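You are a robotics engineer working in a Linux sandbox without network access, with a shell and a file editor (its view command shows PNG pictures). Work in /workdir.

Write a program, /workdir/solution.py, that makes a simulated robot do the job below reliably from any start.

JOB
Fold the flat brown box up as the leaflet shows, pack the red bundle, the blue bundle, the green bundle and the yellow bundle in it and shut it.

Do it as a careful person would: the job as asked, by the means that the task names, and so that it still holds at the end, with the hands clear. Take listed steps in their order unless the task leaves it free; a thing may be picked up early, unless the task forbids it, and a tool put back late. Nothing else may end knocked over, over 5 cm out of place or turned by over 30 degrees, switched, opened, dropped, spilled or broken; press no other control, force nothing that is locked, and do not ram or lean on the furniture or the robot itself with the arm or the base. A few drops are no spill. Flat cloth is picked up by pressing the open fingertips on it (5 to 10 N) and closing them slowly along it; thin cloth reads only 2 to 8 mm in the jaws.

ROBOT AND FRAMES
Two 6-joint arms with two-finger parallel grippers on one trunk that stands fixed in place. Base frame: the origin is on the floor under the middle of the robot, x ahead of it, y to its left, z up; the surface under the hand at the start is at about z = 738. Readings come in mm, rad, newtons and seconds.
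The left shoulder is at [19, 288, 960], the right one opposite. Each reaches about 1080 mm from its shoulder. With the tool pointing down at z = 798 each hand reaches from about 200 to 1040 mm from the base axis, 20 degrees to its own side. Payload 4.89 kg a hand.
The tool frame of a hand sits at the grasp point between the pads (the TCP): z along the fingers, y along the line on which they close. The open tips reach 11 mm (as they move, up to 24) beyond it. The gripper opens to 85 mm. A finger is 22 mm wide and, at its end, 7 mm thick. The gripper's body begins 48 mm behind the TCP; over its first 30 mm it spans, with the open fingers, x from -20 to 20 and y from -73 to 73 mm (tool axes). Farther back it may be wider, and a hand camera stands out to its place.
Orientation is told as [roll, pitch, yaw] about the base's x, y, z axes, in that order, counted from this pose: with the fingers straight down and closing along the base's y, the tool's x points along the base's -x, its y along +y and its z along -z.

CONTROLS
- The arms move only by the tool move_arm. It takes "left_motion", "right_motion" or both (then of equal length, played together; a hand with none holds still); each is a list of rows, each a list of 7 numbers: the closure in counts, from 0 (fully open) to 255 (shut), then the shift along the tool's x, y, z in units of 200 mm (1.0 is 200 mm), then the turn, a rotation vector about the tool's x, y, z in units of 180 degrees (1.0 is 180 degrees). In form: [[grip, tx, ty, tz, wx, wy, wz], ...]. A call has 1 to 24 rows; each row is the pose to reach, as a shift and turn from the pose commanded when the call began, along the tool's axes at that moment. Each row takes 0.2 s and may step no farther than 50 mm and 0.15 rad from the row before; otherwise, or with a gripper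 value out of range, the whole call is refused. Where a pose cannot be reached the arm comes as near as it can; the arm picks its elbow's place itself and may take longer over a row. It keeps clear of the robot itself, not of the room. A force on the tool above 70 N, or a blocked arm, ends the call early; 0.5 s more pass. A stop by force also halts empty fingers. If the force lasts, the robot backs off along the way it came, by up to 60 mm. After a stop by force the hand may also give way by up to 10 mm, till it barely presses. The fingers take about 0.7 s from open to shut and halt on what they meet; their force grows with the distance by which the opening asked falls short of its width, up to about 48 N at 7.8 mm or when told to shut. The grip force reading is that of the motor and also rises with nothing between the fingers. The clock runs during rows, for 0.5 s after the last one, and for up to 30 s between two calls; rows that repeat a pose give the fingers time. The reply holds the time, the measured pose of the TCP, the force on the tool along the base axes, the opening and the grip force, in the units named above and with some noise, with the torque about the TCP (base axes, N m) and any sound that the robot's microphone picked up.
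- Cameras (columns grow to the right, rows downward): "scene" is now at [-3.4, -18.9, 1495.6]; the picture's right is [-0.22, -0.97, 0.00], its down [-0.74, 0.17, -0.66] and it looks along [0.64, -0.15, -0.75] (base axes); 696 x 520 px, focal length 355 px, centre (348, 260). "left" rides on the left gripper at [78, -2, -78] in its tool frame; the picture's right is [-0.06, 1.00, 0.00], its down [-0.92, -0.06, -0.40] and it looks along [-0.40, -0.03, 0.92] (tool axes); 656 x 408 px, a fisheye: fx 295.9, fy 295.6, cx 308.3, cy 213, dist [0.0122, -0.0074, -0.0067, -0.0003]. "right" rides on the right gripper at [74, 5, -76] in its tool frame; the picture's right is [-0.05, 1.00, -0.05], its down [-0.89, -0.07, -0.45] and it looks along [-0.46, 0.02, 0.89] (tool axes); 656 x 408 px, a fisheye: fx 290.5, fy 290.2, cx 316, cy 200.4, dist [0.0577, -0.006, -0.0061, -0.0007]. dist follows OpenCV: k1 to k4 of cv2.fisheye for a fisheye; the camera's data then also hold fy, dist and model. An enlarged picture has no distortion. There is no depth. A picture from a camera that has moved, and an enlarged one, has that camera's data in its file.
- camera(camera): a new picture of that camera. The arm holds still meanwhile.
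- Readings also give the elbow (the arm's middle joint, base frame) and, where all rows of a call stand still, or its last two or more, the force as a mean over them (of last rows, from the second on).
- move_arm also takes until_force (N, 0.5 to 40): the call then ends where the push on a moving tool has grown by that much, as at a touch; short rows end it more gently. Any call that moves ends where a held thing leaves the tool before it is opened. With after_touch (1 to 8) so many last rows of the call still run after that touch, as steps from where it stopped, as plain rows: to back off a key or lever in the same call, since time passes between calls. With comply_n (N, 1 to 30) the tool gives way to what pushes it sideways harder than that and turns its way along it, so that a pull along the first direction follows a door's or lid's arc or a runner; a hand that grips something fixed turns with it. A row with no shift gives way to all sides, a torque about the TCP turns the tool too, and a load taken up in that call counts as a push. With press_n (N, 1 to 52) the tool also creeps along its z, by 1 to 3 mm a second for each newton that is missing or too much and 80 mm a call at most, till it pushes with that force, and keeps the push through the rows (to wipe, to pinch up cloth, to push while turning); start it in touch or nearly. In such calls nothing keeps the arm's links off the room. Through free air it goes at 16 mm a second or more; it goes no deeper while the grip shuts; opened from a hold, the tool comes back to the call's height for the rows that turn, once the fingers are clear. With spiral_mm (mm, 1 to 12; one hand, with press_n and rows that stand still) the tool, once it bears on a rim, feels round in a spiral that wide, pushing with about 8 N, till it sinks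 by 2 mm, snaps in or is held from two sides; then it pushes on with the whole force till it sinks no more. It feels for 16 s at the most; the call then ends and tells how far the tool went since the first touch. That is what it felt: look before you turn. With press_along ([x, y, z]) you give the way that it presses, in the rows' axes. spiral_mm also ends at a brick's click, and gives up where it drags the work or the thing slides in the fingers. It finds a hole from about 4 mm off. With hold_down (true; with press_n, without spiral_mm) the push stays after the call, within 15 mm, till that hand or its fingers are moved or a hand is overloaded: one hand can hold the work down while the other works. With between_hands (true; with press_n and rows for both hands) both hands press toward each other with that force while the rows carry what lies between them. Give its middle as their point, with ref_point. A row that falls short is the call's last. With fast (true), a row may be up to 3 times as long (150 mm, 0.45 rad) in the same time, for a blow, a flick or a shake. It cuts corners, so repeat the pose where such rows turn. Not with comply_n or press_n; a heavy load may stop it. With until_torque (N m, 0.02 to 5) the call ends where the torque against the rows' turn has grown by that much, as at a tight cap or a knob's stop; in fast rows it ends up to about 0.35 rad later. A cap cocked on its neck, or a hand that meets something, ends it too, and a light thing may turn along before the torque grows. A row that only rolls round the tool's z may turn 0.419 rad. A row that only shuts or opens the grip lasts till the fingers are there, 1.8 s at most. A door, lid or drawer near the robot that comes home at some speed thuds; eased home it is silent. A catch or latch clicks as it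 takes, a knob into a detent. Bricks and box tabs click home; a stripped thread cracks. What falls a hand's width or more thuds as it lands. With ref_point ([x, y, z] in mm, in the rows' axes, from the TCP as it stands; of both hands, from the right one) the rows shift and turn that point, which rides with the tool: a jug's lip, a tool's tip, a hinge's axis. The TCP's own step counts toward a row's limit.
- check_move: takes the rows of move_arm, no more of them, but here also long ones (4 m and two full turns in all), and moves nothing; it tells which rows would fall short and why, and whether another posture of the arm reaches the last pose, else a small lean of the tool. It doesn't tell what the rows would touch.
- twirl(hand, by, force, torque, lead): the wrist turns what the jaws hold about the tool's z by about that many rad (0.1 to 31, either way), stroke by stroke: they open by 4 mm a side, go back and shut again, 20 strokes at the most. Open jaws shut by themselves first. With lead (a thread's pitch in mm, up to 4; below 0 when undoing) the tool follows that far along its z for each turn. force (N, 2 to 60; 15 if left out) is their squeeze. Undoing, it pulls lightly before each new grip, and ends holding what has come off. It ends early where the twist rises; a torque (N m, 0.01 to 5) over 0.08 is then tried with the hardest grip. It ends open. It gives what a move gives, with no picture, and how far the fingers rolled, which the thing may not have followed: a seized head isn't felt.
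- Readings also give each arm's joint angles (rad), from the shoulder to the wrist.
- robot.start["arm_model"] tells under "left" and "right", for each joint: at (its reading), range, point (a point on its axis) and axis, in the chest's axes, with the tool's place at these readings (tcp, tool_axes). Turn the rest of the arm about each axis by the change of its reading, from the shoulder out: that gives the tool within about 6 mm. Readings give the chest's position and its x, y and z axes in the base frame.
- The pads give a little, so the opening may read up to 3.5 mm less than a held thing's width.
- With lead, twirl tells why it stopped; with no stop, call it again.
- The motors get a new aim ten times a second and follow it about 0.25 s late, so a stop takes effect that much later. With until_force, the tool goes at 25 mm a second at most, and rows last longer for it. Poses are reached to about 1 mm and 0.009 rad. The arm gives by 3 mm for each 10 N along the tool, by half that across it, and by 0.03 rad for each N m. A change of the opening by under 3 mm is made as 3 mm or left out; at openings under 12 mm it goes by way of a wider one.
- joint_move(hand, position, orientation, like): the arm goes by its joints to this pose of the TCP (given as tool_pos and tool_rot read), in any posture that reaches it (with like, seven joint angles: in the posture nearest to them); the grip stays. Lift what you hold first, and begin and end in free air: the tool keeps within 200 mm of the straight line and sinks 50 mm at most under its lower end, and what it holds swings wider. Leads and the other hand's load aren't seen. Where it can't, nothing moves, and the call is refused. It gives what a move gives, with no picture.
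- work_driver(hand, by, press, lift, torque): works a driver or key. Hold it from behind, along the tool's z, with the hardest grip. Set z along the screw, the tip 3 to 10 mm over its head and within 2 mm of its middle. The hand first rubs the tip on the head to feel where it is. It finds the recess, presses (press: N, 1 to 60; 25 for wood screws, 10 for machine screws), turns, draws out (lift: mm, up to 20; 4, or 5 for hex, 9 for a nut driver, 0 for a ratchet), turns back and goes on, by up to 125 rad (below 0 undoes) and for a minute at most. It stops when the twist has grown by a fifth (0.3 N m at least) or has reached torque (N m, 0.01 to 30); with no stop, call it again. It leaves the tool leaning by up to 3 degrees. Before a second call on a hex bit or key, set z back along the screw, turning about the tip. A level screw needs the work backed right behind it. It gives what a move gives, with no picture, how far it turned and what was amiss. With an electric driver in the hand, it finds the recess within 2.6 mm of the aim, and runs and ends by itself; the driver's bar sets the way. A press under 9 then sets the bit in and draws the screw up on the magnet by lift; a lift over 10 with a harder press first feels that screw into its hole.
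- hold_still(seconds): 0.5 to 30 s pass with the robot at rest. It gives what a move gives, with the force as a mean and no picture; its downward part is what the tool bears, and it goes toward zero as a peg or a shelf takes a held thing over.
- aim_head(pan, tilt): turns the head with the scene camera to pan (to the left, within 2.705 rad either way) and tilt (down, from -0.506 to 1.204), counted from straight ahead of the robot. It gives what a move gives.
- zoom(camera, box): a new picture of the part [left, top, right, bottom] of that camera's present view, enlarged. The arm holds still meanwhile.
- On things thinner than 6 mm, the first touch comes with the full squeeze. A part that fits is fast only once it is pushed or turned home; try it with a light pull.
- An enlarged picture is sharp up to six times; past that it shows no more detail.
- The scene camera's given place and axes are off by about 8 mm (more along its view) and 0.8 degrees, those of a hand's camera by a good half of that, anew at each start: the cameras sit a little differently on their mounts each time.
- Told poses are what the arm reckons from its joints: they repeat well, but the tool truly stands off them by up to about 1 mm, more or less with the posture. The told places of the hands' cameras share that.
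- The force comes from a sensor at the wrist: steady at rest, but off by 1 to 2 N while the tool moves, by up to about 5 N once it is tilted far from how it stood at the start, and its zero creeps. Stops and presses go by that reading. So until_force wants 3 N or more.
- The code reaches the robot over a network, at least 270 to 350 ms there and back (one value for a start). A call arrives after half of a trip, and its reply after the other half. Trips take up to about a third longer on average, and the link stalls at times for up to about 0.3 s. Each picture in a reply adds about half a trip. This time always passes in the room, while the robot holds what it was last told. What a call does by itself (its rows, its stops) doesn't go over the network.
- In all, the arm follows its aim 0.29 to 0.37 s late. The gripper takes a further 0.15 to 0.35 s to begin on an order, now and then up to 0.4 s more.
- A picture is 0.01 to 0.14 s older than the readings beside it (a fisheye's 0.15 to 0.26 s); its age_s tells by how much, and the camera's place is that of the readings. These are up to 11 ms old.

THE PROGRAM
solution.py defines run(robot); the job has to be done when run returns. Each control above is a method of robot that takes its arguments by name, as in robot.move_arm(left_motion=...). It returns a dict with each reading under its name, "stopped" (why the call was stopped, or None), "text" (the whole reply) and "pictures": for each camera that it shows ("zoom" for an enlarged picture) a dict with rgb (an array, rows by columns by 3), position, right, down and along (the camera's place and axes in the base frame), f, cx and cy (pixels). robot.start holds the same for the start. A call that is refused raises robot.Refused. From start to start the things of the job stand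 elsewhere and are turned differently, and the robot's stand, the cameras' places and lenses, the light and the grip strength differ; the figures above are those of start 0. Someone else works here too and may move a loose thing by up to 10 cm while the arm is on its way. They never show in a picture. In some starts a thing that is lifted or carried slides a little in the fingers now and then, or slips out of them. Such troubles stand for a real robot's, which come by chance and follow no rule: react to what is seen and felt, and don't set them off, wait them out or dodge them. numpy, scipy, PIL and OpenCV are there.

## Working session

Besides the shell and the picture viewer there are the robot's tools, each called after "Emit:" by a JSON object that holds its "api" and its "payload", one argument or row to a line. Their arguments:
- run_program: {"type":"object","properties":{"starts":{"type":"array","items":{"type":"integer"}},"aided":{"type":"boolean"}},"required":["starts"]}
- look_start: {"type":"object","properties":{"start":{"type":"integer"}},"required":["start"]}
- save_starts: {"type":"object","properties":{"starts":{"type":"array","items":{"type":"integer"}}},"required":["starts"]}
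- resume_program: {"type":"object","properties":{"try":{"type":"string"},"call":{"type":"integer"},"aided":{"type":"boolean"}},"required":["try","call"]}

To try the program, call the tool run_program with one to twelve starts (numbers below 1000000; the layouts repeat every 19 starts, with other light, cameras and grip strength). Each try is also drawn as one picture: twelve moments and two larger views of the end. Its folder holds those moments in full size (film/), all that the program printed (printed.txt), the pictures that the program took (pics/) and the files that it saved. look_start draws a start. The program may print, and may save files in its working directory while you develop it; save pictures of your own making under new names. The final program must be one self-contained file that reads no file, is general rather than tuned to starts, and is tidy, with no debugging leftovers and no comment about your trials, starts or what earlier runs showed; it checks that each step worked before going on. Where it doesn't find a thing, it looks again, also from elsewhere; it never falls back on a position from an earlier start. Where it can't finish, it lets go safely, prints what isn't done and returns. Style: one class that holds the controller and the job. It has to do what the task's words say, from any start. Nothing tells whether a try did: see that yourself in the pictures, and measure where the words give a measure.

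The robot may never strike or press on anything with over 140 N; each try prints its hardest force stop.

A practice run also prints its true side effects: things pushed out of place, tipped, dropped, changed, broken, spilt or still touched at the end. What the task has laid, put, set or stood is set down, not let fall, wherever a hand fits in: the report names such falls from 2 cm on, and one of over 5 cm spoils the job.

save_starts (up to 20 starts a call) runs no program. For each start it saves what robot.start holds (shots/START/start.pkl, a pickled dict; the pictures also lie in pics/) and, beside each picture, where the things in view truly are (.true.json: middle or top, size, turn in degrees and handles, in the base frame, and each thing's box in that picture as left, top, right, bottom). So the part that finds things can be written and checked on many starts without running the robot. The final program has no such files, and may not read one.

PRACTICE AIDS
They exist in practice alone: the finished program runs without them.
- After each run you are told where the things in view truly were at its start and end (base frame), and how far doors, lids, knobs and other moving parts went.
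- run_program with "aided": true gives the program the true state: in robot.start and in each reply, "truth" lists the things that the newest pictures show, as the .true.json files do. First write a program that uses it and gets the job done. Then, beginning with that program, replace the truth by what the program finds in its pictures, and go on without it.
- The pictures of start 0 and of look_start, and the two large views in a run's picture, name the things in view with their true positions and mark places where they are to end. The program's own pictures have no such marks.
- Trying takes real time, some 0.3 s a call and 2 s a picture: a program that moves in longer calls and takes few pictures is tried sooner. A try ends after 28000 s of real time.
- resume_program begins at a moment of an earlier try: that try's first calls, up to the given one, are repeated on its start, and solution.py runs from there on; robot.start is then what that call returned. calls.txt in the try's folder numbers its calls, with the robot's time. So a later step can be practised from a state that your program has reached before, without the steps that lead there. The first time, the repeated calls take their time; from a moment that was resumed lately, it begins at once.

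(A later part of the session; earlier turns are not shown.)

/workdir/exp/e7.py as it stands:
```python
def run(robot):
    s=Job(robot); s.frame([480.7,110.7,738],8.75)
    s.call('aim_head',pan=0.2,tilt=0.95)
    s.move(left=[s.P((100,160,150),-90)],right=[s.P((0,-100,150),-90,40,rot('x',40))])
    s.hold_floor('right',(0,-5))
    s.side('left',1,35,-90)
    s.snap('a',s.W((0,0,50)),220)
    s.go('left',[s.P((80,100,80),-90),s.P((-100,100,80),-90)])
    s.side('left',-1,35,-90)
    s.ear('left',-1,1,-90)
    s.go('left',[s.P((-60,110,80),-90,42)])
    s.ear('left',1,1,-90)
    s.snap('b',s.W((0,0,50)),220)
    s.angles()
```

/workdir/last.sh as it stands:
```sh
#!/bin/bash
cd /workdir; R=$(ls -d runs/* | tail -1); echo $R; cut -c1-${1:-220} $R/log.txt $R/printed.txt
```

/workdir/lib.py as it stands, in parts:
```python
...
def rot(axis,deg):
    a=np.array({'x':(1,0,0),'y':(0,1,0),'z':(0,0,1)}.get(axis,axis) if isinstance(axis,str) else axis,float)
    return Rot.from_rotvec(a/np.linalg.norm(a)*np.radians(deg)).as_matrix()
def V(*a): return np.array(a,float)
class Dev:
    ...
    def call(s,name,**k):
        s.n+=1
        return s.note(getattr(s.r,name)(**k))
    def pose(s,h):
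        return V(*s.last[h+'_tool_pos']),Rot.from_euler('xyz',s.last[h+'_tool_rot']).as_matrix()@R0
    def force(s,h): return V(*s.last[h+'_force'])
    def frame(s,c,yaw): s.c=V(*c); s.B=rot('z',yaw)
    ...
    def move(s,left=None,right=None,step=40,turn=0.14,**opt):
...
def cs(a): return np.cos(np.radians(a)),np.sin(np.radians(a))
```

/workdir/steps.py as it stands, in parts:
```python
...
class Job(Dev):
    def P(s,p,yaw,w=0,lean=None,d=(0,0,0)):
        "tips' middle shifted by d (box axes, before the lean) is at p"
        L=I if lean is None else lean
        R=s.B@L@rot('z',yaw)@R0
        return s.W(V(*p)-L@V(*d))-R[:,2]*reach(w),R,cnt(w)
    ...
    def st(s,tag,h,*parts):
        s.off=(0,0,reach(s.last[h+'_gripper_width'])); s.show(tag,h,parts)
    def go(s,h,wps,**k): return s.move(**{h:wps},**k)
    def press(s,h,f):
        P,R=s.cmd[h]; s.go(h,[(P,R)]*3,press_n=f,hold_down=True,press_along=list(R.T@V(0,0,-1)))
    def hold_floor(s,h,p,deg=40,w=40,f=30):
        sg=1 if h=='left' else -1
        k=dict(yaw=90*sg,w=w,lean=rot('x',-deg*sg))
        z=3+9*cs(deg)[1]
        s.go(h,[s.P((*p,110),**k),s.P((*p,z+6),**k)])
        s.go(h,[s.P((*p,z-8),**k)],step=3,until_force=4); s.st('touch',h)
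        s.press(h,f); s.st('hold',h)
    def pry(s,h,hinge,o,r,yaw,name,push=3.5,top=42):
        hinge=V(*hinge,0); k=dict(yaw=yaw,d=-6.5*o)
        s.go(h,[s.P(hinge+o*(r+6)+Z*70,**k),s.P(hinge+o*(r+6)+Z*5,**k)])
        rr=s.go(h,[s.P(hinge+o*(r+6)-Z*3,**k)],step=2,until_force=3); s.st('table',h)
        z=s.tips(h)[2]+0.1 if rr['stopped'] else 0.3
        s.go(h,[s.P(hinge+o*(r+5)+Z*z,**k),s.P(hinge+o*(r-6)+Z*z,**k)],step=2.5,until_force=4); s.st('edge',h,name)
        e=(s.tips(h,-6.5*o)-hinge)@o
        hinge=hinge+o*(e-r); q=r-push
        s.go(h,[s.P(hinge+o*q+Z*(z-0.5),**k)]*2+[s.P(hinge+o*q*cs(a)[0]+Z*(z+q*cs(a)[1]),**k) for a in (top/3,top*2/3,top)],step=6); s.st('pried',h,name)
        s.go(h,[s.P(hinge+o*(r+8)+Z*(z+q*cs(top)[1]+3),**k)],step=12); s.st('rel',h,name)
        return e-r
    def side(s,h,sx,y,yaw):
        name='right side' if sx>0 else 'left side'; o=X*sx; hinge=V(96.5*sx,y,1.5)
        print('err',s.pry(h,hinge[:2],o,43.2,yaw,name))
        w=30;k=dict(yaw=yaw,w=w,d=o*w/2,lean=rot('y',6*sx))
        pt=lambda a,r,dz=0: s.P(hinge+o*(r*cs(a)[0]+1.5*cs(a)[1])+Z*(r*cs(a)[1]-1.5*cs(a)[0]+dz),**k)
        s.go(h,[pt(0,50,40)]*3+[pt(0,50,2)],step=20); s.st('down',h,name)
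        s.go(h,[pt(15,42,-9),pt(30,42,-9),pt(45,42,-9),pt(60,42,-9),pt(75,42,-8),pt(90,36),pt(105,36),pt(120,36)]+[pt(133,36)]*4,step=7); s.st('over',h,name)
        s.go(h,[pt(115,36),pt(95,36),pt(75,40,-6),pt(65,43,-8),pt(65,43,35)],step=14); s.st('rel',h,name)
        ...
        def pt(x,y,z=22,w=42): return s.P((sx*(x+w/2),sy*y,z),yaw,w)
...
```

Emit:
{"api": "resume_program", "payload": {
  "try": "012_start0",
  "call": 6,
  "aided": true
}}

```text
start 0: the program ran to its end; ended at 31 s after 11 calls; force stops 0; side effects: flat box is still touched; flat box right side is still touched; picture: runs/013_start0/film.png
truly, at the start (base frame, mm): flat brown box middle [481.0, 111.0, 740.0], turned 9.0 degrees; red bundle middle [639.0, -168.0, 751.0], turned -31.0 degrees; flat brown box inside top [481.0, 112.0, 741.0], turned 9.0 degrees; blue bundle middle [487.0, -483.0, 751.0], turned 57.0 degrees; green bundle middle [707.0, -208.0, 751.0], turned 173.0 degrees; yellow bundle middle [696.0, -357.0, 751.0], turned 179.0 degrees; flat brown box right side middle [598.0, 129.0, 740.0], turned to 0.0 degrees (shut 90.0, open 0.0); leaflet middle [783.0, 136.0, 871.0], turned -97.0 degrees; flat brown box right front ear middle [613.0, 25.0, 740.0], turned to -0.0 degrees (shut 90.0, open 0.0); flat brown box right back ear middle [582.0, 230.0, 740.0], turned to 0.0 degrees (shut 90.0, open 0.0); flat brown box front wall middle [497.0, 9.0, 740.0], turned to -0.0 degrees (shut 90.0, open 0.0); flat brown box back wall middle [465.0, 213.0, 740.0], turned to -0.0 degrees (shut 90.0, open 0.0); flat brown box wall top middle [500.0, -16.0, 740.0], turned to -0.0 degrees (shut 90.0, open 0.0); flat brown box inner wall middle [504.0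, -40.0, 740.0], turned to 0.0 degrees (shut 90.0, open 0.0); flat brown box right lid wing middle [557.0, 329.0, 740.0], turned to 0.0 degrees (shut 90.0, open 0.0); flat brown box left side middle [364.0, 93.0, 740.0], turned to 0.0 degrees (shut 90.0, open 0.0)
truly, at the end (base frame, mm): flat brown box middle [481.0, 111.0, 740.0], turned 9.0 degrees; red bundle middle [639.0, -168.0, 751.0], turned -31.0 degrees; flat brown box inside top [480.0, 112.0, 741.0], turned 9.0 degrees; blue bundle middle [487.0, -483.0, 751.0], turned 57.0 degrees; green bundle middle [707.0, -208.0, 751.0], turned 173.0 degrees; yellow bundle middle [696.0, -357.0, 751.0], turned 179.0 degrees; flat brown box right side middle [596.0, 129.0, 748.0], turned to 21.2 degrees (shut 90.0, open 0.0); flat brown box right back ear middle [580.0, 230.0, 748.0], turned to 0.0 degrees (shut 90.0, open 0.0); flat brown box front wall middle [497.0, 9.0, 740.0], turned to 0.0 degrees (shut 90.0, open 0.0); flat brown box wall top middle [500.0, -16.0, 740.0], turned to -0.0 degrees (shut 90.0, open 0.0); flat brown box left side middle [364.0, 92.0, 740.0], turned to 0.0 degrees (shut 90.0, open 0.0); flat brown box back wall middle [465.0, 213.0, 740.0], turned to 0.0 degrees (shut 90.0, open 0.0); flat brown box inner wall middle [504.0, -40.0, 740.0], turned to -0.0 degrees (shut 90.0, open 0.0); flat brown box right front ear middle [612.0, 25.0, 748.0], turned to 0.0 degrees (shut 90.0, open 0.0); flat brown box left front ear middle [380.0, -12.0, 740.0], turned to 0.0 degrees (shut 90.0, open 0.0); leaflet middle [783.0, 136.0, 871.0], turned -97.0 degrees
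truly, parts that move: flat brown box right side turns from 90 (shut) to 0 (open) degrees: 0 at the start, 0 to 21.2 on the way, 21.2 at the end; flat brown box right front ear turns from 90 (shut) to 0 (open) degrees: -0 at the start, -0 to -0 on the way, 0 at the end; flat brown box right back ear turns from 90 (shut) to 0 (open) degrees: 0 at the start, 0 to 0 on the way, 0 at the end; flat brown box front wall turns from 90 (shut) to 0 (open) degrees: -0 at the start, -0 to -0 on the way, 0 at the end; flat brown box back wall turns from 90 (shut) to 0 (open) degrees: -0 at the start, -0 to -0 on the way, 0 at the end; flat brown box wall top turns from 90 (shut) to 0 (open) degrees: -0 at the start, -0 to -0 on the way, -0 at the end; flat brown box inner wall turns from 90 (shut) to 0 (open) degrees: 0 at the start, 0 to 0 on the way, -0 at the end; flat brown box right lid wing turns from 90 (shut) to 0 (open) degrees: 0 at the start, 0 to 0 on the way, 0 at the end
```

```bash
cd /workdir; ./last.sh 260
```

```text
runs/013_start0
[1] x140 t=14.5 l [146.9  36.    0.2] F[ 0.5 -0.4  0.1] w0.0 | right side=0.0 box[0.3 0.3 2. ] 9.0 t0
[2] x138 t=16.1 l [145.6  35.9   0.1] F[3.2 0.  1.3] w0.0 | right side=-0.0 box[0.3 0.3 2. ] 9.0 t0
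[3] x136 t=17.6 l [145.2  36.    0.1] F[ 6.2 -0.4  0.2] w0.0 | right side=0.0 box[0.3 0.3 2. ] 9.0 t0
[4] x134 t=19.2 l [144.5  35.7   0.6] F[10.9  0.  -0.1] w0.0 | right side=0.6 box[0.3 0.3 2. ] 9.0 t0
[4] holder t=19.2 r [ 0.6 -4.9  9.7] F[-4.2 -0.2 31.1] w40.7 box[0.3 0.3 2. ] 9.0 t0
[5] z1 t=20.8 l [144.6  35.8   1.9] F[10.2 -0.5 -1. ] w0.0 | right side=2.3 box[0.3 0.3 2. ] 9.0 t0
[6] z2 t=22.4 l [144.5  35.9   1.9] F[ 9.9 -0.1 -1. ] w0.0 | right side=2.3 box[0.3 0.3 2. ] 9.0 t0
[7] z3 t=24.0 l [144.3  35.9   2.7] F[ 9.6  0.2 -1.3] w0.0 | right side=3.7 box[0.3 0.3 2. ] 9.0 t0
[8] z5 t=25.5 l [144.1  36.    4.7] F[ 9.6 -0.5 -2.5] w0.0 | right side=6.2 box[0.3 0.3 2. ] 9.0 t0
[9] z8 t=27.3 l [143.8  36.    7.8] F[ 9.3 -0.4 -2.5] w0.0 | right side=10.2 box[0.3 0.3 2. ] 9.0 t0
[10] z12 t=29.2 l [142.6  36.1  11.1] F[10.6  0.2 -3.2] w0.0 | right side=15.1 box[0.3 0.3 2. ] 9.0 t0
[11] z16 t=31.0 l [141.   36.3  16.2] F[ 9.2 -0.6 -2.2] w0.0 | right side=21.2 box[0.3 0.3 2. ] 9.0 t0
```

```bash
cd /workdir; python3 - <<'EOF'
s=open('steps.py').read()
a=s.index("    def pry(");b=s.index("    def side(")
s=s[:a]+'''    def air(s,h,wps,**k):
        r=s.go(h,wps+wps[-1:],**k); p,R=s.cmd[h]; q,Q=s.pose(h)
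        g=1 if np.linalg.norm(q-p)>2 else 0.6
        s.cmd[h]=(p+g*(q-p),R@Rot.from_rotvec(g*Rot.from_matrix(R.T@Q).as_rotvec()).as_matrix())
        return r
    def pry(s,h,hinge,o,r,yaw,name,top=45,want=13):
        hinge=V(*hinge,0); k=dict(yaw=yaw,d=-6.5*o)
        s.air(h,[s.P(hinge+o*(r+6)+Z*70,**k),s.P(hinge+o*(r+6)+Z*6,**k)])
        f0=s.force(h); q=r-6
        s.go(h,[s.P(hinge+o*(r+4),**k),s.P(hinge+o*r-Z*0.3,**k)]+[s.P(hinge+o*q-Z*0.8,**k)]*3,step=4); s.st('edge',h,name)
        f=(s.B.T@(s.force(h)-f0))@o
        q-=np.clip((want-f)/2.2,-3,4)
        s.go(h,[s.P(hinge+o*q-Z*0.8,**k)]*2+[s.P(hinge+o*(r*cs(a)[0]+q-r)+Z*((r-3)*cs(a)[1]-0.8),**k) for a in (top/4,top/2,top*3/4,top)],step=9); s.st('pried',h,name)
        s.go(h,[s.P(hinge+o*(r+8)+Z*(r*cs(top)[1]+3),**k)],step=12); s.st('rel',h,name)
        assert s.T[name]['now']>8
        return f
'''+s[b:]
open('steps.py','w').write(s)
s=open('exp/e7.py').read()
s=s.replace("    s.call('aim_head',pan=0.2,tilt=0.95)\n    s.move(left=[s.P((100,160,150),-90)],right=[s.P((0,-100,150),-90,40,rot('x',40))])\n    s.hold_floor('right',(0,-5))\n","")
open('exp/e7b.py','w').write(s)
EOF
cat lib.py steps.py exp/e7b.py > solution.py
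```

```text
(no output)
```

Emit:
{"api": "resume_program", "payload": {
  "try": "012_start0",
  "call": 6,
  "aided": true
}}

```text
start 0: the program crashed; ended at 44 s after 14 calls; force stops 0; side effects: flat box is still touched; picture: runs/014_start0/film.png
truly, at the start (base frame, mm): flat brown box middle [481.0, 111.0, 740.0], turned 9.0 degrees; red bundle middle [639.0, -168.0, 751.0], turned -31.0 degrees; flat brown box inside top [481.0, 112.0, 741.0], turned 9.0 degrees; blue bundle middle [487.0, -483.0, 751.0], turned 57.0 degrees; green bundle middle [707.0, -208.0, 751.0], turned 173.0 degrees; yellow bundle middle [696.0, -357.0, 751.0], turned 179.0 degrees; flat brown box right side middle [598.0, 129.0, 740.0], turned to 0.0 degrees (shut 90.0, open 0.0); leaflet middle [783.0, 136.0, 871.0], turned -97.0 degrees; flat brown box right front ear middle [613.0, 25.0, 740.0], turned to -0.0 degrees (shut 90.0, open 0.0); flat brown box right back ear middle [582.0, 230.0, 740.0], turned to 0.0 degrees (shut 90.0, open 0.0); flat brown box front wall middle [497.0, 9.0, 740.0], turned to -0.0 degrees (shut 90.0, open 0.0); flat brown box back wall middle [465.0, 213.0, 740.0], turned to -0.0 degrees (shut 90.0, open 0.0); flat brown box wall top middle [500.0, -16.0, 740.0], turned to -0.0 degrees (shut 90.0, open 0.0); flat brown box inner wall middle [504.0, -40.0, 740.0], turned to 0.0 degrees (shut 90.0, open 0.0); flat brown box right lid wing middle [557.0, 329.0, 740.0], turned to 0.0 degrees (shut 90.0, open 0.0); flat brown box left side middle [364.0, 93.0, 740.0], turned to 0.0 degrees (shut 90.0, open 0.0)
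truly, at the end (base frame, mm): flat brown box middle [484.0, 111.0, 740.0], turned 8.0 degrees; red bundle middle [639.0, -168.0, 751.0], turned -31.0 degrees; flat brown box inside top [484.0, 112.0, 741.0], turned 8.0 degrees; green bundle middle [707.0, -208.0, 751.0], turned 173.0 degrees; yellow bundle middle [696.0, -357.0, 751.0], turned 179.0 degrees; flat brown box left side middle [367.0, 94.0, 741.0], turned to 3.1 degrees (shut 90.0, open 0.0); flat brown box front wall middle [499.0, 8.0, 740.0], turned to 0.1 degrees (shut 90.0, open 0.0); flat brown box left back ear middle [353.0, 196.0, 741.0], turned to 0.0 degrees (shut 90.0, open 0.0); flat brown box right side middle [589.0, 125.0, 760.0], turned to 66.5 degrees (shut 90.0, open 0.0); flat brown box wall top middle [502.0, -16.0, 740.0], turned to -0.0 degrees (shut 90.0, open 0.0); flat brown box back wall middle [470.0, 213.0, 740.0], turned to 0.0 degrees (shut 90.0, open 0.0); flat brown box inner wall middle [506.0, -40.0, 740.0], turned to -0.0 degrees (shut 90.0, open 0.0); flat brown box right front ear middle [603.0, 21.0, 759.0], turned to 0.0 degrees (shut 90.0, open 0.0); flat brown box left front ear middle [383.0, -10.0, 741.0], turned to 0.1 degrees (shut 90.0, open 0.0); flat brown box right back ear middle [574.0, 227.0, 759.0], turned to 0.0 degrees (shut 90.0, open 0.0); flat brown box left lid wing middle [348.0, 297.0, 740.0], turned to 0.0 degrees (shut 90.0, open 0.0)
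truly, parts that move: flat brown box right side turns from 90 (shut) to 0 (open) degrees: 0 at the start, 0 to 127.2 on the way, 66.5 at the end; flat brown box right front ear turns from 90 (shut) to 0 (open) degrees: -0 at the start, -0 to -0 on the way, 0 at the end; flat brown box right back ear turns from 90 (shut) to 0 (open) degrees: 0 at the start, 0 to 0 on the way, 0 at the end; flat brown box front wall turns from 90 (shut) to 0 (open) degrees: -0 at the start, -0 to 0.1 on the way, 0.1 at the end; flat brown box back wall turns from 90 (shut) to 0 (open) degrees: -0 at the start, -0 to -0 on the way, 0 at the end; flat brown box wall top turns from 90 (shut) to 0 (open) degrees: -0 at the start, -0 to -0 on the way, -0 at the end; flat brown box inner wall turns from 90 (shut) to 0 (open) degrees: 0 at the start, 0 to 0 on the way, -0 at the end; flat brown box right lid wing turns from 90 (shut) to 0 (open) degrees: 0 at the start, 0 to 0 on the way, 0 at the end
Traceback (most recent call last):
  File "solution.py", line 160, in run
    s.side('left',-1,35,-90)
    ~~~~~~^^^^^^^^^^^^^^^^^^
  File "solution.py", line 142, in side
    print('err',s.pry(h,hinge[:2],o,43.2,yaw,name))
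                ~~~~~^^^^^^^^^^^^^^^^^^^^^^^^^^^^^
  File "solution.py", line 138, in pry
    assert s.T[name]['now']>8
           ^^^^^^^^^^^^^^^^^^
AssertionError
```

```bash
cd /workdir; ./last.sh 260
```

```text
runs/014_start0
[2] edge t=17.1 l [144.8  35.5   0.3] F[10.2  0.1  1.3] w0.0 | right side=-0.0 box[0.3 0.3 2. ] 9.0 t0
[3] pried t=19.3 l [131.1  35.8  30.1] F[12.1  0.8  4.3] w0.0 | right side=45.3 box[0.3 0.3 2. ] 9.0 t0
[4] rel t=20.9 l [154.5  35.4  32.9] F[ 0.  -0.6 -0.4] w0.0 | right side=18.6 box[0.3 0.3 2. ] 9.0 t0
err 9.260261621112306
[5] down t=23.1 l [132.6  35.1   4.3] F[0.1 1.1 4. ] w29.9 | right side=9.3 box[0.3 0.3 2. ] 9.0 t0
[6] over t=28.2 l [60.1 35.  31.6] F[2.9 0.3 3.3] w30.2 | right side=127.2 box[0.3 0.3 2. ] 9.0 t0
[7] rel t=30.8 l [101.7  35.4  75.6] F[ 0.3 -0.   0. ] w29.9 | right side=66.5 box[0.3 0.3 2. ] 9.0 t0
[12] edge t=39.9 l [-143.    34.4   -1.1] F[-12.2   0.3   4.7] w0.0 | left side=-0.0 box[1.3 0.1 2. ] 9.0 t0
[13] pried t=42.2 l [-126.3   34.4   26.8] F[-0.1  0.  -0.2] w0.0 | left side=3.1 box[ 3.3 -0.2  2. ] 8.0 t0
[14] rel t=43.8 l [-153.5   34.3   32.4] F[ 0.5 -0.3  0.1] w0.0 | left side=3.1 box[ 3.3 -0.2  2. ] 8.0 t0
Traceback (most recent call last):
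  File "solution.py", line 160, in run
    s.side('left',-1,35,-90)
    ~~~~~~^^^^^^^^^^^^^^^^^^
  File "solution.py", line 142, in side
    print('err',s.pry(h,hinge[:2],o,43.2,yaw,name))
                ~~~~~^^^^^^^^^^^^^^^^^^^^^^^^^^^^^
  File "solution.py", line 138, in pry
    assert s.T[name]['now']>8
           ^^^^^^^^^^^^^^^^^^
AssertionError
```

```bash
cd /workdir; cat > exp/e8.py <<'EOF'
def run(robot):
    s=Job(robot); s.frame([480.7,110.7,738],8.75)
    h='left';N='left side';o=-X;w=62
    k=dict(yaw=-90,w=w,d=o*w/2,lean=rot('y',-4))
    s.air(h,[s.P((100,60,80),**k),s.P((-146,40,60),**k),s.P((-146,40,6),**k)])
    for x in (141,139,137.5,136):
        s.go(h,[s.P((-x,40,0.3),**k)]*3,step=3); s.st(f'x{x}',h,N)
    s.st('holder','right')
    for z in (2,5,8,12,16,22,28):
        s.go(h,[s.P((-(92.8+np.sqrt(43.2**2-z*z)),40,z),**k)]*3,step=3); s.st(f'z{z}',h,N)
        if s.T[N]['now']<z/2: return
    for dx in (1,2,3,4):
        s.go(h,[s.P((-(92.8+dx+np.sqrt(43.2**2-z*z)),40,z+dx*.7),**k)]*3,step=3); s.st(f'dx{dx}',h,N)
EOF
cat lib.py steps.py exp/e8.py > solution.py
```

```text
(no output)
```

Emit:
{"api": "resume_program", "payload": {
  "try": "014_start0",
  "call": 13,
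  "aided": true
}}

```text
start 0: the program ran to its end; ended at 43 s after 6 calls; force stops 0; side effects: flat box is still touched; flat box left side is still touched; picture: runs/015_start0/film.png
truly, at the start (base frame, mm): flat brown box middle [481.0, 111.0, 740.0], turned 9.0 degrees; red bundle middle [639.0, -168.0, 751.0], turned -31.0 degrees; flat brown box inside top [481.0, 112.0, 741.0], turned 9.0 degrees; blue bundle middle [487.0, -483.0, 751.0], turned 57.0 degrees; green bundle middle [707.0, -208.0, 751.0], turned 173.0 degrees; yellow bundle middle [696.0, -357.0, 751.0], turned 179.0 degrees; flat brown box right side middle [598.0, 129.0, 740.0], turned to 0.0 degrees (shut 90.0, open 0.0); leaflet middle [783.0, 136.0, 871.0], turned -97.0 degrees; flat brown box right front ear middle [613.0, 25.0, 740.0], turned to -0.0 degrees (shut 90.0, open 0.0); flat brown box right back ear middle [582.0, 230.0, 740.0], turned to 0.0 degrees (shut 90.0, open 0.0); flat brown box front wall middle [497.0, 9.0, 740.0], turned to -0.0 degrees (shut 90.0, open 0.0); flat brown box back wall middle [465.0, 213.0, 740.0], turned to -0.0 degrees (shut 90.0, open 0.0); flat brown box wall top middle [500.0, -16.0, 740.0], turned to -0.0 degrees (shut 90.0, open 0.0); flat brown box inner wall middle [504.0, -40.0, 740.0], turned to 0.0 degrees (shut 90.0, open 0.0); flat brown box right lid wing middle [557.0, 329.0, 740.0], turned to 0.0 degrees (shut 90.0, open 0.0); flat brown box left side middle [364.0, 93.0, 740.0], turned to 0.0 degrees (shut 90.0, open 0.0)
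truly, at the end (base frame, mm): flat brown box middle [481.0, 111.0, 740.0], turned 9.0 degrees; red bundle middle [639.0, -168.0, 751.0], turned -31.0 degrees; flat brown box inside top [481.0, 112.0, 741.0], turned 9.0 degrees; green bundle middle [707.0, -208.0, 751.0], turned 173.0 degrees; yellow bundle middle [696.0, -357.0, 751.0], turned 179.0 degrees; flat brown box left side middle [364.0, 93.0, 740.0], turned to -0.0 degrees (shut 90.0, open 0.0); flat brown box left back ear middle [349.0, 194.0, 740.0], turned to 0.0 degrees (shut 90.0, open 0.0); flat brown box front wall middle [497.0, 9.0, 740.0], turned to -0.0 degrees (shut 90.0, open 0.0); flat brown box right side middle [585.0, 127.0, 760.0], turned to 66.5 degrees (shut 90.0, open 0.0); flat brown box wall top middle [500.0, -16.0, 740.0], turned to -0.0 degrees (shut 90.0, open 0.0); flat brown box back wall middle [465.0, 213.0, 740.0], turned to 0.0 degrees (shut 90.0, open 0.0); flat brown box inner wall middle [504.0, -40.0, 740.0], turned to -0.0 degrees (shut 90.0, open 0.0); flat brown box right front ear middle [601.0, 23.0, 760.0], turned to 0.0 degrees (shut 90.0, open 0.0); flat brown box left front ear middle [380.0, -11.0, 740.0], turned to 0.0 degrees (shut 90.0, open 0.0); flat brown box right back ear middle [569.0, 228.0, 759.0], turned to 0.0 degrees (shut 90.0, open 0.0); flat brown box left lid wing middle [342.0, 296.0, 740.0], turned to 0.0 degrees (shut 90.0, open 0.0)
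truly, parts that move: flat brown box right side turns from 90 (shut) to 0 (open) degrees: 0 at the start, 0 to 127.2 on the way, 66.5 at the end; flat brown box right front ear turns from 90 (shut) to 0 (open) degrees: -0 at the start, -0 to -0 on the way, 0 at the end; flat brown box right back ear turns from 90 (shut) to 0 (open) degrees: 0 at the start, 0 to 0 on the way, 0 at the end; flat brown box front wall turns from 90 (shut) to 0 (open) degrees: -0 at the start, -0 to -0 on the way, -0 at the end; flat brown box back wall turns from 90 (shut) to 0 (open) degrees: -0 at the start, -0 to -0 on the way, 0 at the end; flat brown box wall top turns from 90 (shut) to 0 (open) degrees: -0 at the start, -0 to -0 on the way, -0 at the end; flat brown box inner wall turns from 90 (shut) to 0 (open) degrees: 0 at the start, 0 to 0 on the way, -0 at the end; flat brown box right lid wing turns from 90 (shut) to 0 (open) degrees: 0 at the start, 0 to 0 on the way, 0 at the end
```

```bash
cd /workdir; ./last.sh 260
```

```text
runs/015_start0
[2] x141 t=36.1 l [-109.6   39.9    2.6] F[-0.8 -0.1  0. ] w61.9 | left side=0.0 box[0.3 0.3 2. ] 9.0 t0
[3] x139 t=37.7 l [-108.    39.7    2.9] F[-0.8 -0.3  0.7] w61.9 | left side=0.0 box[0.3 0.3 2. ] 9.0 t0
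[4] x137.5 t=39.3 l [-107.1   39.6    3.3] F[-2.1 -0.3  3. ] w62.3 | left side=-0.0 box[0.3 0.3 2. ] 9.0 t0
[5] x136 t=40.9 l [-106.2   39.9    4.2] F[-3.1 -0.3  6.3] w62.3 | left side=-0.0 box[0.3 0.3 2. ] 9.0 t0
[5] holder t=40.9 r [ 0.6 -4.9  9.7] F[-3.5 -0.4 30.4] w40.7 box[0.3 0.3 2. ] 9.0 t0
[6] z2 t=42.4 l [-104.9   40.     4.8] F[-0.6 -0.   1.8] w61.9 | left side=-0.0 box[0.3 0.3 2. ] 9.0 t0
```

```bash
cd /workdir; cat > exp/e8.py <<'EOF'
def run(robot):
    s=Job(robot); s.frame([480.7,110.7,738],8.75)
    h='left';N='left side';o=-X
    k=dict(yaw=-90,d=-o*6.5)
    s.air(h,[s.P((100,60,80),**k),s.P((-146,35,60),**k),s.P((-146,35,6),**k)]); s.st('air',h,N)
    for x in (141,137,133.5):
        s.go(h,[s.P((-x,35,-0.5),**k)]*3,step=4); s.st(f'x{x}',h,N)
    s.st('holder','right')
    for z in (3,8,12,16,22):
        s.go(h,[s.P((-(90.3+np.sqrt(43.2**2-z*z)),35,z),**k)]*3,step=4); s.st(f'z{z}',h,N)
        if s.T[N]['now']<z/2: return
    s.st('holder','right')
    for dx in (1,2,3,4):
        s.go(h,[s.P((-(90.3+dx+np.sqrt(43.2**2-z*z)),35,z+dx*.7),**k)]*3,step=3); s.st(f'dx{dx}',h,N)
EOF
cat lib.py steps.py exp/e8.py > solution.py
```

```text
(no output)
```

Emit:
{"api": "resume_program", "payload": {
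  "try": "014_start0",
  "call": 13,
  "aided": true
}}

```text
start 0: the program ran to its end; ended at 46 s after 8 calls; force stops 0; side effects: flat box is still touched; picture: runs/016_start0/film.png
truly, at the start (base frame, mm): flat brown box middle [481.0, 111.0, 740.0], turned 9.0 degrees; red bundle middle [639.0, -168.0, 751.0], turned -31.0 degrees; flat brown box inside top [481.0, 112.0, 741.0], turned 9.0 degrees; blue bundle middle [487.0, -483.0, 751.0], turned 57.0 degrees; green bundle middle [707.0, -208.0, 751.0], turned 173.0 degrees; yellow bundle middle [696.0, -357.0, 751.0], turned 179.0 degrees; flat brown box right side middle [598.0, 129.0, 740.0], turned to 0.0 degrees (shut 90.0, open 0.0); leaflet middle [783.0, 136.0, 871.0], turned -97.0 degrees; flat brown box right front ear middle [613.0, 25.0, 740.0], turned to -0.0 degrees (shut 90.0, open 0.0); flat brown box right back ear middle [582.0, 230.0, 740.0], turned to 0.0 degrees (shut 90.0, open 0.0); flat brown box front wall middle [497.0, 9.0, 740.0], turned to -0.0 degrees (shut 90.0, open 0.0); flat brown box back wall middle [465.0, 213.0, 740.0], turned to -0.0 degrees (shut 90.0, open 0.0); flat brown box wall top middle [500.0, -16.0, 740.0], turned to -0.0 degrees (shut 90.0, open 0.0); flat brown box inner wall middle [504.0, -40.0, 740.0], turned to 0.0 degrees (shut 90.0, open 0.0); flat brown box right lid wing middle [557.0, 329.0, 740.0], turned to 0.0 degrees (shut 90.0, open 0.0); flat brown box left side middle [364.0, 93.0, 740.0], turned to 0.0 degrees (shut 90.0, open 0.0)
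truly, at the end (base frame, mm): flat brown box middle [482.0, 111.0, 740.0], turned 9.0 degrees; red bundle middle [639.0, -168.0, 751.0], turned -31.0 degrees; flat brown box inside top [482.0, 112.0, 741.0], turned 9.0 degrees; green bundle middle [707.0, -208.0, 751.0], turned 173.0 degrees; yellow bundle middle [696.0, -357.0, 751.0], turned 179.0 degrees; flat brown box left side middle [365.0, 93.0, 740.0], turned to 1.0 degrees (shut 90.0, open 0.0); flat brown box left back ear middle [350.0, 194.0, 740.0], turned to 0.0 degrees (shut 90.0, open 0.0); flat brown box front wall middle [498.0, 9.0, 740.0], turned to 0.0 degrees (shut 90.0, open 0.0); flat brown box right side middle [586.0, 126.0, 760.0], turned to 66.5 degrees (shut 90.0, open 0.0); flat brown box wall top middle [501.0, -16.0, 740.0], turned to -0.0 degrees (shut 90.0, open 0.0); flat brown box back wall middle [467.0, 213.0, 740.0], turned to 0.0 degrees (shut 90.0, open 0.0); flat brown box inner wall middle [505.0, -40.0, 740.0], turned to -0.0 degrees (shut 90.0, open 0.0); flat brown box right front ear middle [602.0, 22.0, 760.0], turned to 0.0 degrees (shut 90.0, open 0.0); flat brown box left front ear middle [381.0, -11.0, 740.0], turned to 0.0 degrees (shut 90.0, open 0.0); flat brown box right back ear middle [570.0, 228.0, 759.0], turned to 0.0 degrees (shut 90.0, open 0.0); flat brown box left lid wing middle [344.0, 296.0, 740.0], turned to 0.0 degrees (shut 90.0, open 0.0)
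truly, parts that move: flat brown box right side turns from 90 (shut) to 0 (open) degrees: 0 at the start, 0 to 66.5 on the way, 66.5 at the end; flat brown box right front ear turns from 90 (shut) to 0 (open) degrees: -0 at the start, -0 to -0 on the way, 0 at the end; flat brown box right back ear turns from 90 (shut) to 0 (open) degrees: 0 at the start, 0 to 0 on the way, 0 at the end; flat brown box front wall turns from 90 (shut) to 0 (open) degrees: -0 at the start, -0 to -0 on the way, 0 at the end; flat brown box back wall turns from 90 (shut) to 0 (open) degrees: -0 at the start, -0 to -0 on the way, 0 at the end; flat brown box wall top turns from 90 (shut) to 0 (open) degrees: -0 at the start, -0 to -0 on the way, -0 at the end; flat brown box inner wall turns from 90 (shut) to 0 (open) degrees: 0 at the start, 0 to 0 on the way, -0 at the end; flat brown box right lid wing turns from 90 (shut) to 0 (open) degrees: 0 at the start, 0 to 0 on the way, 0 at the end
```

```bash
cd /workdir; ./last.sh 260
```

```text
runs/016_start0
[1] air t=33.9 l [-153.2   36.3    6.4] F[ 0.6 -0.1  1.2] w0.0 | left side=0.0 box[0.3 0.3 2. ] 9.0 t0
[2] x141 t=35.9 l [-147.1   35.5   -0.3] F[ 0.5 -0.5  0.1] w0.0 | left side=0.0 box[0.3 0.3 2. ] 9.0 t0
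[3] x137 t=37.5 l [-144.8   35.4   -0.3] F[-4.6 -0.6  3.4] w0.0 | left side=-0.0 box[0.3 0.3 2. ] 9.0 t0
[4] x133.5 t=39.1 l [-143.9   35.4   -0.4] F[-10.6   1.9   4.1] w0.0 | left side=-0.0 box[0.3 0.3 2. ] 9.0 t0
[4] holder t=39.1 r [ 0.7 -4.9  9.8] F[-2.8 -0.2 30.1] w40.7 box[0.3 0.3 2. ] 9.0 t0
[5] z3 t=40.6 l [-143.4   35.6    2. ] F[-10.    2.   -1.7] w0.0 | left side=3.1 box[0.3 0.3 2. ] 9.0 t0
[6] z8 t=42.4 l [-143.1   35.7    6.3] F[-8.5  1.5 -2.9] w0.0 | left side=9.1 box[1.3 0.1 2. ] 9.0 t0
[7] z12 t=44.2 l [-142.    35.5   10.4] F[-9.6  1.7 -3.3] w0.0 | left side=14.5 box[1.3 0.1 2. ] 9.0 t0
[8] z16 t=46.0 l [-136.9   34.6   15.9] F[-0.1  0.  -0.9] w0.0 | left side=1.0 box[1.3 0.1 2. ] 9.0 t0
```

```bash
cd /workdir
python3 - <<'EOF'
s=open('steps.py').read()
s=s.replace("want=13","want=20").replace("q=r-6","q=r-9").replace("w=40,f=30","w=40,f=50")
s=s.replace("w=30;k=dict(yaw=yaw,w=w,d=o*w/2,lean=rot('y',6*sx))","w=56;k=dict(yaw=yaw,w=w,d=o*w/2,lean=rot('y',4*sx))")
s=s.replace("[pt(133,36)]*4","[pt(138,36)]*4")
s=s.replace("s.go(h,[s.P(hinge+o*(r+8)+Z*(r*cs(top)[1]+3),**k)],step=12)","s.go(h,[s.P(hinge+o*(r*cs(top)[0]-1)+Z*(r*cs(top)[1]+1),**k),s.P(hinge+o*(r+8)+Z*(r*cs(top)[1]-3),**k)],step=7)")
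open('steps.py','w').write(s)
s=open('exp/e7.py').read()
s=s.replace("    s.call('aim_head',pan=0.2,tilt=0.95)\n    s.move(left=[s.P((100,160,150),-90)],right=[s.P((0,-100,150),-90,40,rot('x',40))])\n    s.hold_floor('right',(0,-5))\n","    s.press('right',50); s.st('hold','right')\n")
open('exp/e7b.py','w').write(s)
EOF
cat lib.py steps.py exp/e7b.py > solution.py
```

```text
(no output)
```

Emit:
{"api": "resume_program", "payload": {
  "try": "012_start0",
  "call": 4,
  "aided": true
}}

```text
start 0: the program ran to its end; ended at 77 s after 28 calls; force stops 0; side effects: flat box is still touched; picture: runs/017_start0/film.png
truly, at the start (base frame, mm): flat brown box middle [481.0, 111.0, 740.0], turned 9.0 degrees; red bundle middle [639.0, -168.0, 751.0], turned -31.0 degrees; flat brown box inside top [481.0, 112.0, 741.0], turned 9.0 degrees; blue bundle middle [487.0, -483.0, 751.0], turned 57.0 degrees; green bundle middle [707.0, -208.0, 751.0], turned 173.0 degrees; yellow bundle middle [696.0, -357.0, 751.0], turned 179.0 degrees; flat brown box right side middle [598.0, 129.0, 740.0], turned to 0.0 degrees (shut 90.0, open 0.0); leaflet middle [783.0, 136.0, 871.0], turned -97.0 degrees; flat brown box right front ear middle [613.0, 25.0, 740.0], turned to -0.0 degrees (shut 90.0, open 0.0); flat brown box right back ear middle [582.0, 230.0, 740.0], turned to 0.0 degrees (shut 90.0, open 0.0); flat brown box front wall middle [497.0, 9.0, 740.0], turned to -0.0 degrees (shut 90.0, open 0.0); flat brown box back wall middle [465.0, 213.0, 740.0], turned to -0.0 degrees (shut 90.0, open 0.0); flat brown box wall top middle [500.0, -16.0, 740.0], turned to -0.0 degrees (shut 90.0, open 0.0); flat brown box inner wall middle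 [504.0, -40.0, 740.0], turned to 0.0 degrees (shut 90.0, open 0.0); flat brown box right lid wing middle [557.0, 329.0, 740.0], turned to 0.0 degrees (shut 90.0, open 0.0); flat brown box left side middle [364.0, 93.0, 740.0], turned to 0.0 degrees (shut 90.0, open 0.0)
truly, at the end (base frame, mm): flat brown box middle [485.0, 111.0, 740.0], turned 8.0 degrees; red bundle middle [639.0, -168.0, 751.0], turned -31.0 degrees; flat brown box inside top [485.0, 113.0, 741.0], turned 8.0 degrees; blue bundle middle [487.0, -483.0, 751.0], turned 57.0 degrees; green bundle middle [707.0, -208.0, 751.0], turned 173.0 degrees; yellow bundle middle [696.0, -357.0, 751.0], turned 179.0 degrees; flat brown box right back ear middle [554.0, 204.0, 768.0], turned to 80.1 degrees (shut 90.0, open 0.0); flat brown box front wall middle [499.0, 9.0, 740.0], turned to 0.1 degrees (shut 90.0, open 0.0); flat brown box left side middle [381.0, 96.0, 760.0], turned to 66.0 degrees (shut 90.0, open 0.0); flat brown box right side middle [588.0, 125.0, 760.0], turned to 70.3 degrees (shut 90.0, open 0.0); flat brown box wall top middle [503.0, -16.0, 740.0], turned to -0.0 degrees (shut 90.0, open 0.0); flat brown box back wall middle [471.0, 213.0, 740.0], turned to 0.0 degrees (shut 90.0, open 0.0); flat brown box left back ear middle [391.0, 180.0, 769.0], turned to 82.6 degrees (shut 90.0, open 0.0); flat brown box left front ear middle [395.0, -8.0, 759.0], turned to 0.1 degrees (shut 90.0, open 0.0); flat brown box inner wall middle [506.0, -40.0, 740.0], turned to -0.0 degrees (shut 90.0, open 0.0); flat brown box right front ear middle [602.0, 21.0, 760.0], turned to 0.0 degrees (shut 90.0, open 0.0)
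truly, parts that move: flat brown box right side turns from 90 (shut) to 0 (open) degrees: 0 at the start, 0 to 133.4 on the way, 70.3 at the end; flat brown box right front ear turns from 90 (shut) to 0 (open) degrees: -0 at the start, -0 to -0 on the way, 0 at the end; flat brown box right back ear turns from 90 (shut) to 0 (open) degrees: 0 at the start, 0 to 151.8 on the way, 80.1 at the end; flat brown box front wall turns from 90 (shut) to 0 (open) degrees: -0 at the start, -0 to 0.1 on the way, 0.1 at the end; flat brown box back wall turns from 90 (shut) to 0 (open) degrees: -0 at the start, -0 to -0 on the way, 0 at the end; flat brown box wall top turns from 90 (shut) to 0 (open) degrees: -0 at the start, -0 to -0 on the way, -0 at the end; flat brown box inner wall turns from 90 (shut) to 0 (open) degrees: 0 at the start, 0 to 0 on the way, -0 at the end; flat brown box right lid wing turns from 90 (shut) to 0 (open) degrees: 0 at the start, 0 to 0 on the way, 0 at the end
```

```bash
cd /workdir; ./last.sh 260
```

```text
runs/017_start0
[1] hold t=10.4 r [ 0.5 -4.9  9.6] F[-5.5 -1.2 39.8] w41.0 box[0.3 0.3 2. ] 9.0 t0
   !! short left [6.1 1.  1.7]
[3] edge t=17.1 l [143.9  35.    0.9] F[18.9 -2.9  0.2] w0.0 | right side=1.2 box[0.3 0.3 2. ] 9.0 t0
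   !! short left [5.3 0.9 3.9]
[4] pried t=19.3 l [129.8  35.   31.5] F[13.5  0.7  6.7] w0.0 | right side=48.2 box[0.3 0.3 2. ] 9.0 t0
[5] rel t=21.5 l [154.2  35.2  27.4] F[-0.5 -0.5 -0.8] w0.0 | right side=20.4 box[0.3 0.3 2. ] 9.0 t0
err 18.634395531983706
[6] down t=23.6 l [118.6  35.1   3.5] F[0.2 0.5 0.7] w56.2 | right side=20.4 box[0.3 0.3 2. ] 9.0 t0
[7] over t=28.8 l [44.1 35.3 29.4] F[3.9 0.8 2.1] w56.5 | right side=133.4 box[0.3 0.3 2. ] 9.0 t0
[8] rel t=31.6 l [88.4 34.9 76.4] F[-0.2  0.2 -0.4] w56.2 | right side=70.2 box[0.3 0.3 2. ] 9.0 t0
[13] edge t=40.1 l [-141.5   35.7   -0.6] F[-14.6  -0.4   4.8] w0.0 | left side=-0.0 box[ 2.3 -0.1  2. ] 8.0 t0
[14] pried t=42.2 l [-127.5   36.4   28.7] F[-16.6   2.2   8.4] w0.0 | left side=43.9 box[ 4.3 -0.4  2. ] 8.0 t0
[15] rel t=44.4 l [-153.9   35.6   26.8] F[1. 0. 0.] w0.0 | left side=18.1 box[ 4.3 -0.4  2. ] 8.0 t0
err 14.597501877591556
[16] down t=46.6 l [-117.9   36.1    3.4] F[ 0.  -0.6  0.1] w56.5 | left side=18.1 box[ 4.3 -0.4  2. ] 8.0 t0
[17] over t=51.8 l [-43.6  35.1  30.6] F[-2.  -0.1  4.1] w56.9 | left side=127.0 box[ 4.3 -0.4  2. ] 8.0 t0
[18] rel t=54.5 l [-88.3  35.5  76.7] F[ 0.3  0.7 -0.4] w56.5 | left side=66.6 box[ 4.3 -0.4  2. ] 8.0 t0
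[20] ear90 t=59.5 l [-93.2  89.2  21.7] F[-0.2  0.9  1. ] w42.1 | left side=77.0 | left back ear=95.7 box[ 4.3 -0.4  2. ] 8.0 t0
[21] ear150 t=62.0 l [-87.4  48.4  22.2] F[-0.5  0.3 -0.6] w24.5 | left side=81.0 | left back ear=156.1 box[ 4.3 -0.4  2. ] 8.0 t0
[22] rel t=64.4 l [-85.5  80.9  69.7] F[ 0.2 -0.4 -0.8] w42.5 | left side=66.0 | left back ear=82.7 box[ 4.3 -0.4  2. ] 8.0 t0
[25] ear90 t=71.4 l [94.2 88.8 22.1] F[0.9 0.8 0.2] w42.5 | right side=79.4 | right back ear=91.1 box[ 4.3 -0.4  2. ] 8.0 t0
[26] ear150 t=74.0 l [89.3 48.9 22.7] F[2.2 1.2 1.6] w24.8 | right side=93.3 | right back ear=151.8 box[ 4.3 -0.4  2. ] 8.0 t0
[27] rel t=76.4 l [86.5 80.8 70.3] F[ 0.3  0.1 -0.6] w41.8 | right side=70.3 | right back ear=80.2 box[ 4.3 -0.4  2. ] 8.0 t0
    {'front wall': 0.1, 'wall top': -0.0, 'left side': 66.0, 'right side': 70.3, 'back wall': 0.0, 'inner wall': -0.0, 'left front ear': 0.1, 'right front ear': 0.0, 'left back ear': 82.6, 'right back ear': 80.1}
```

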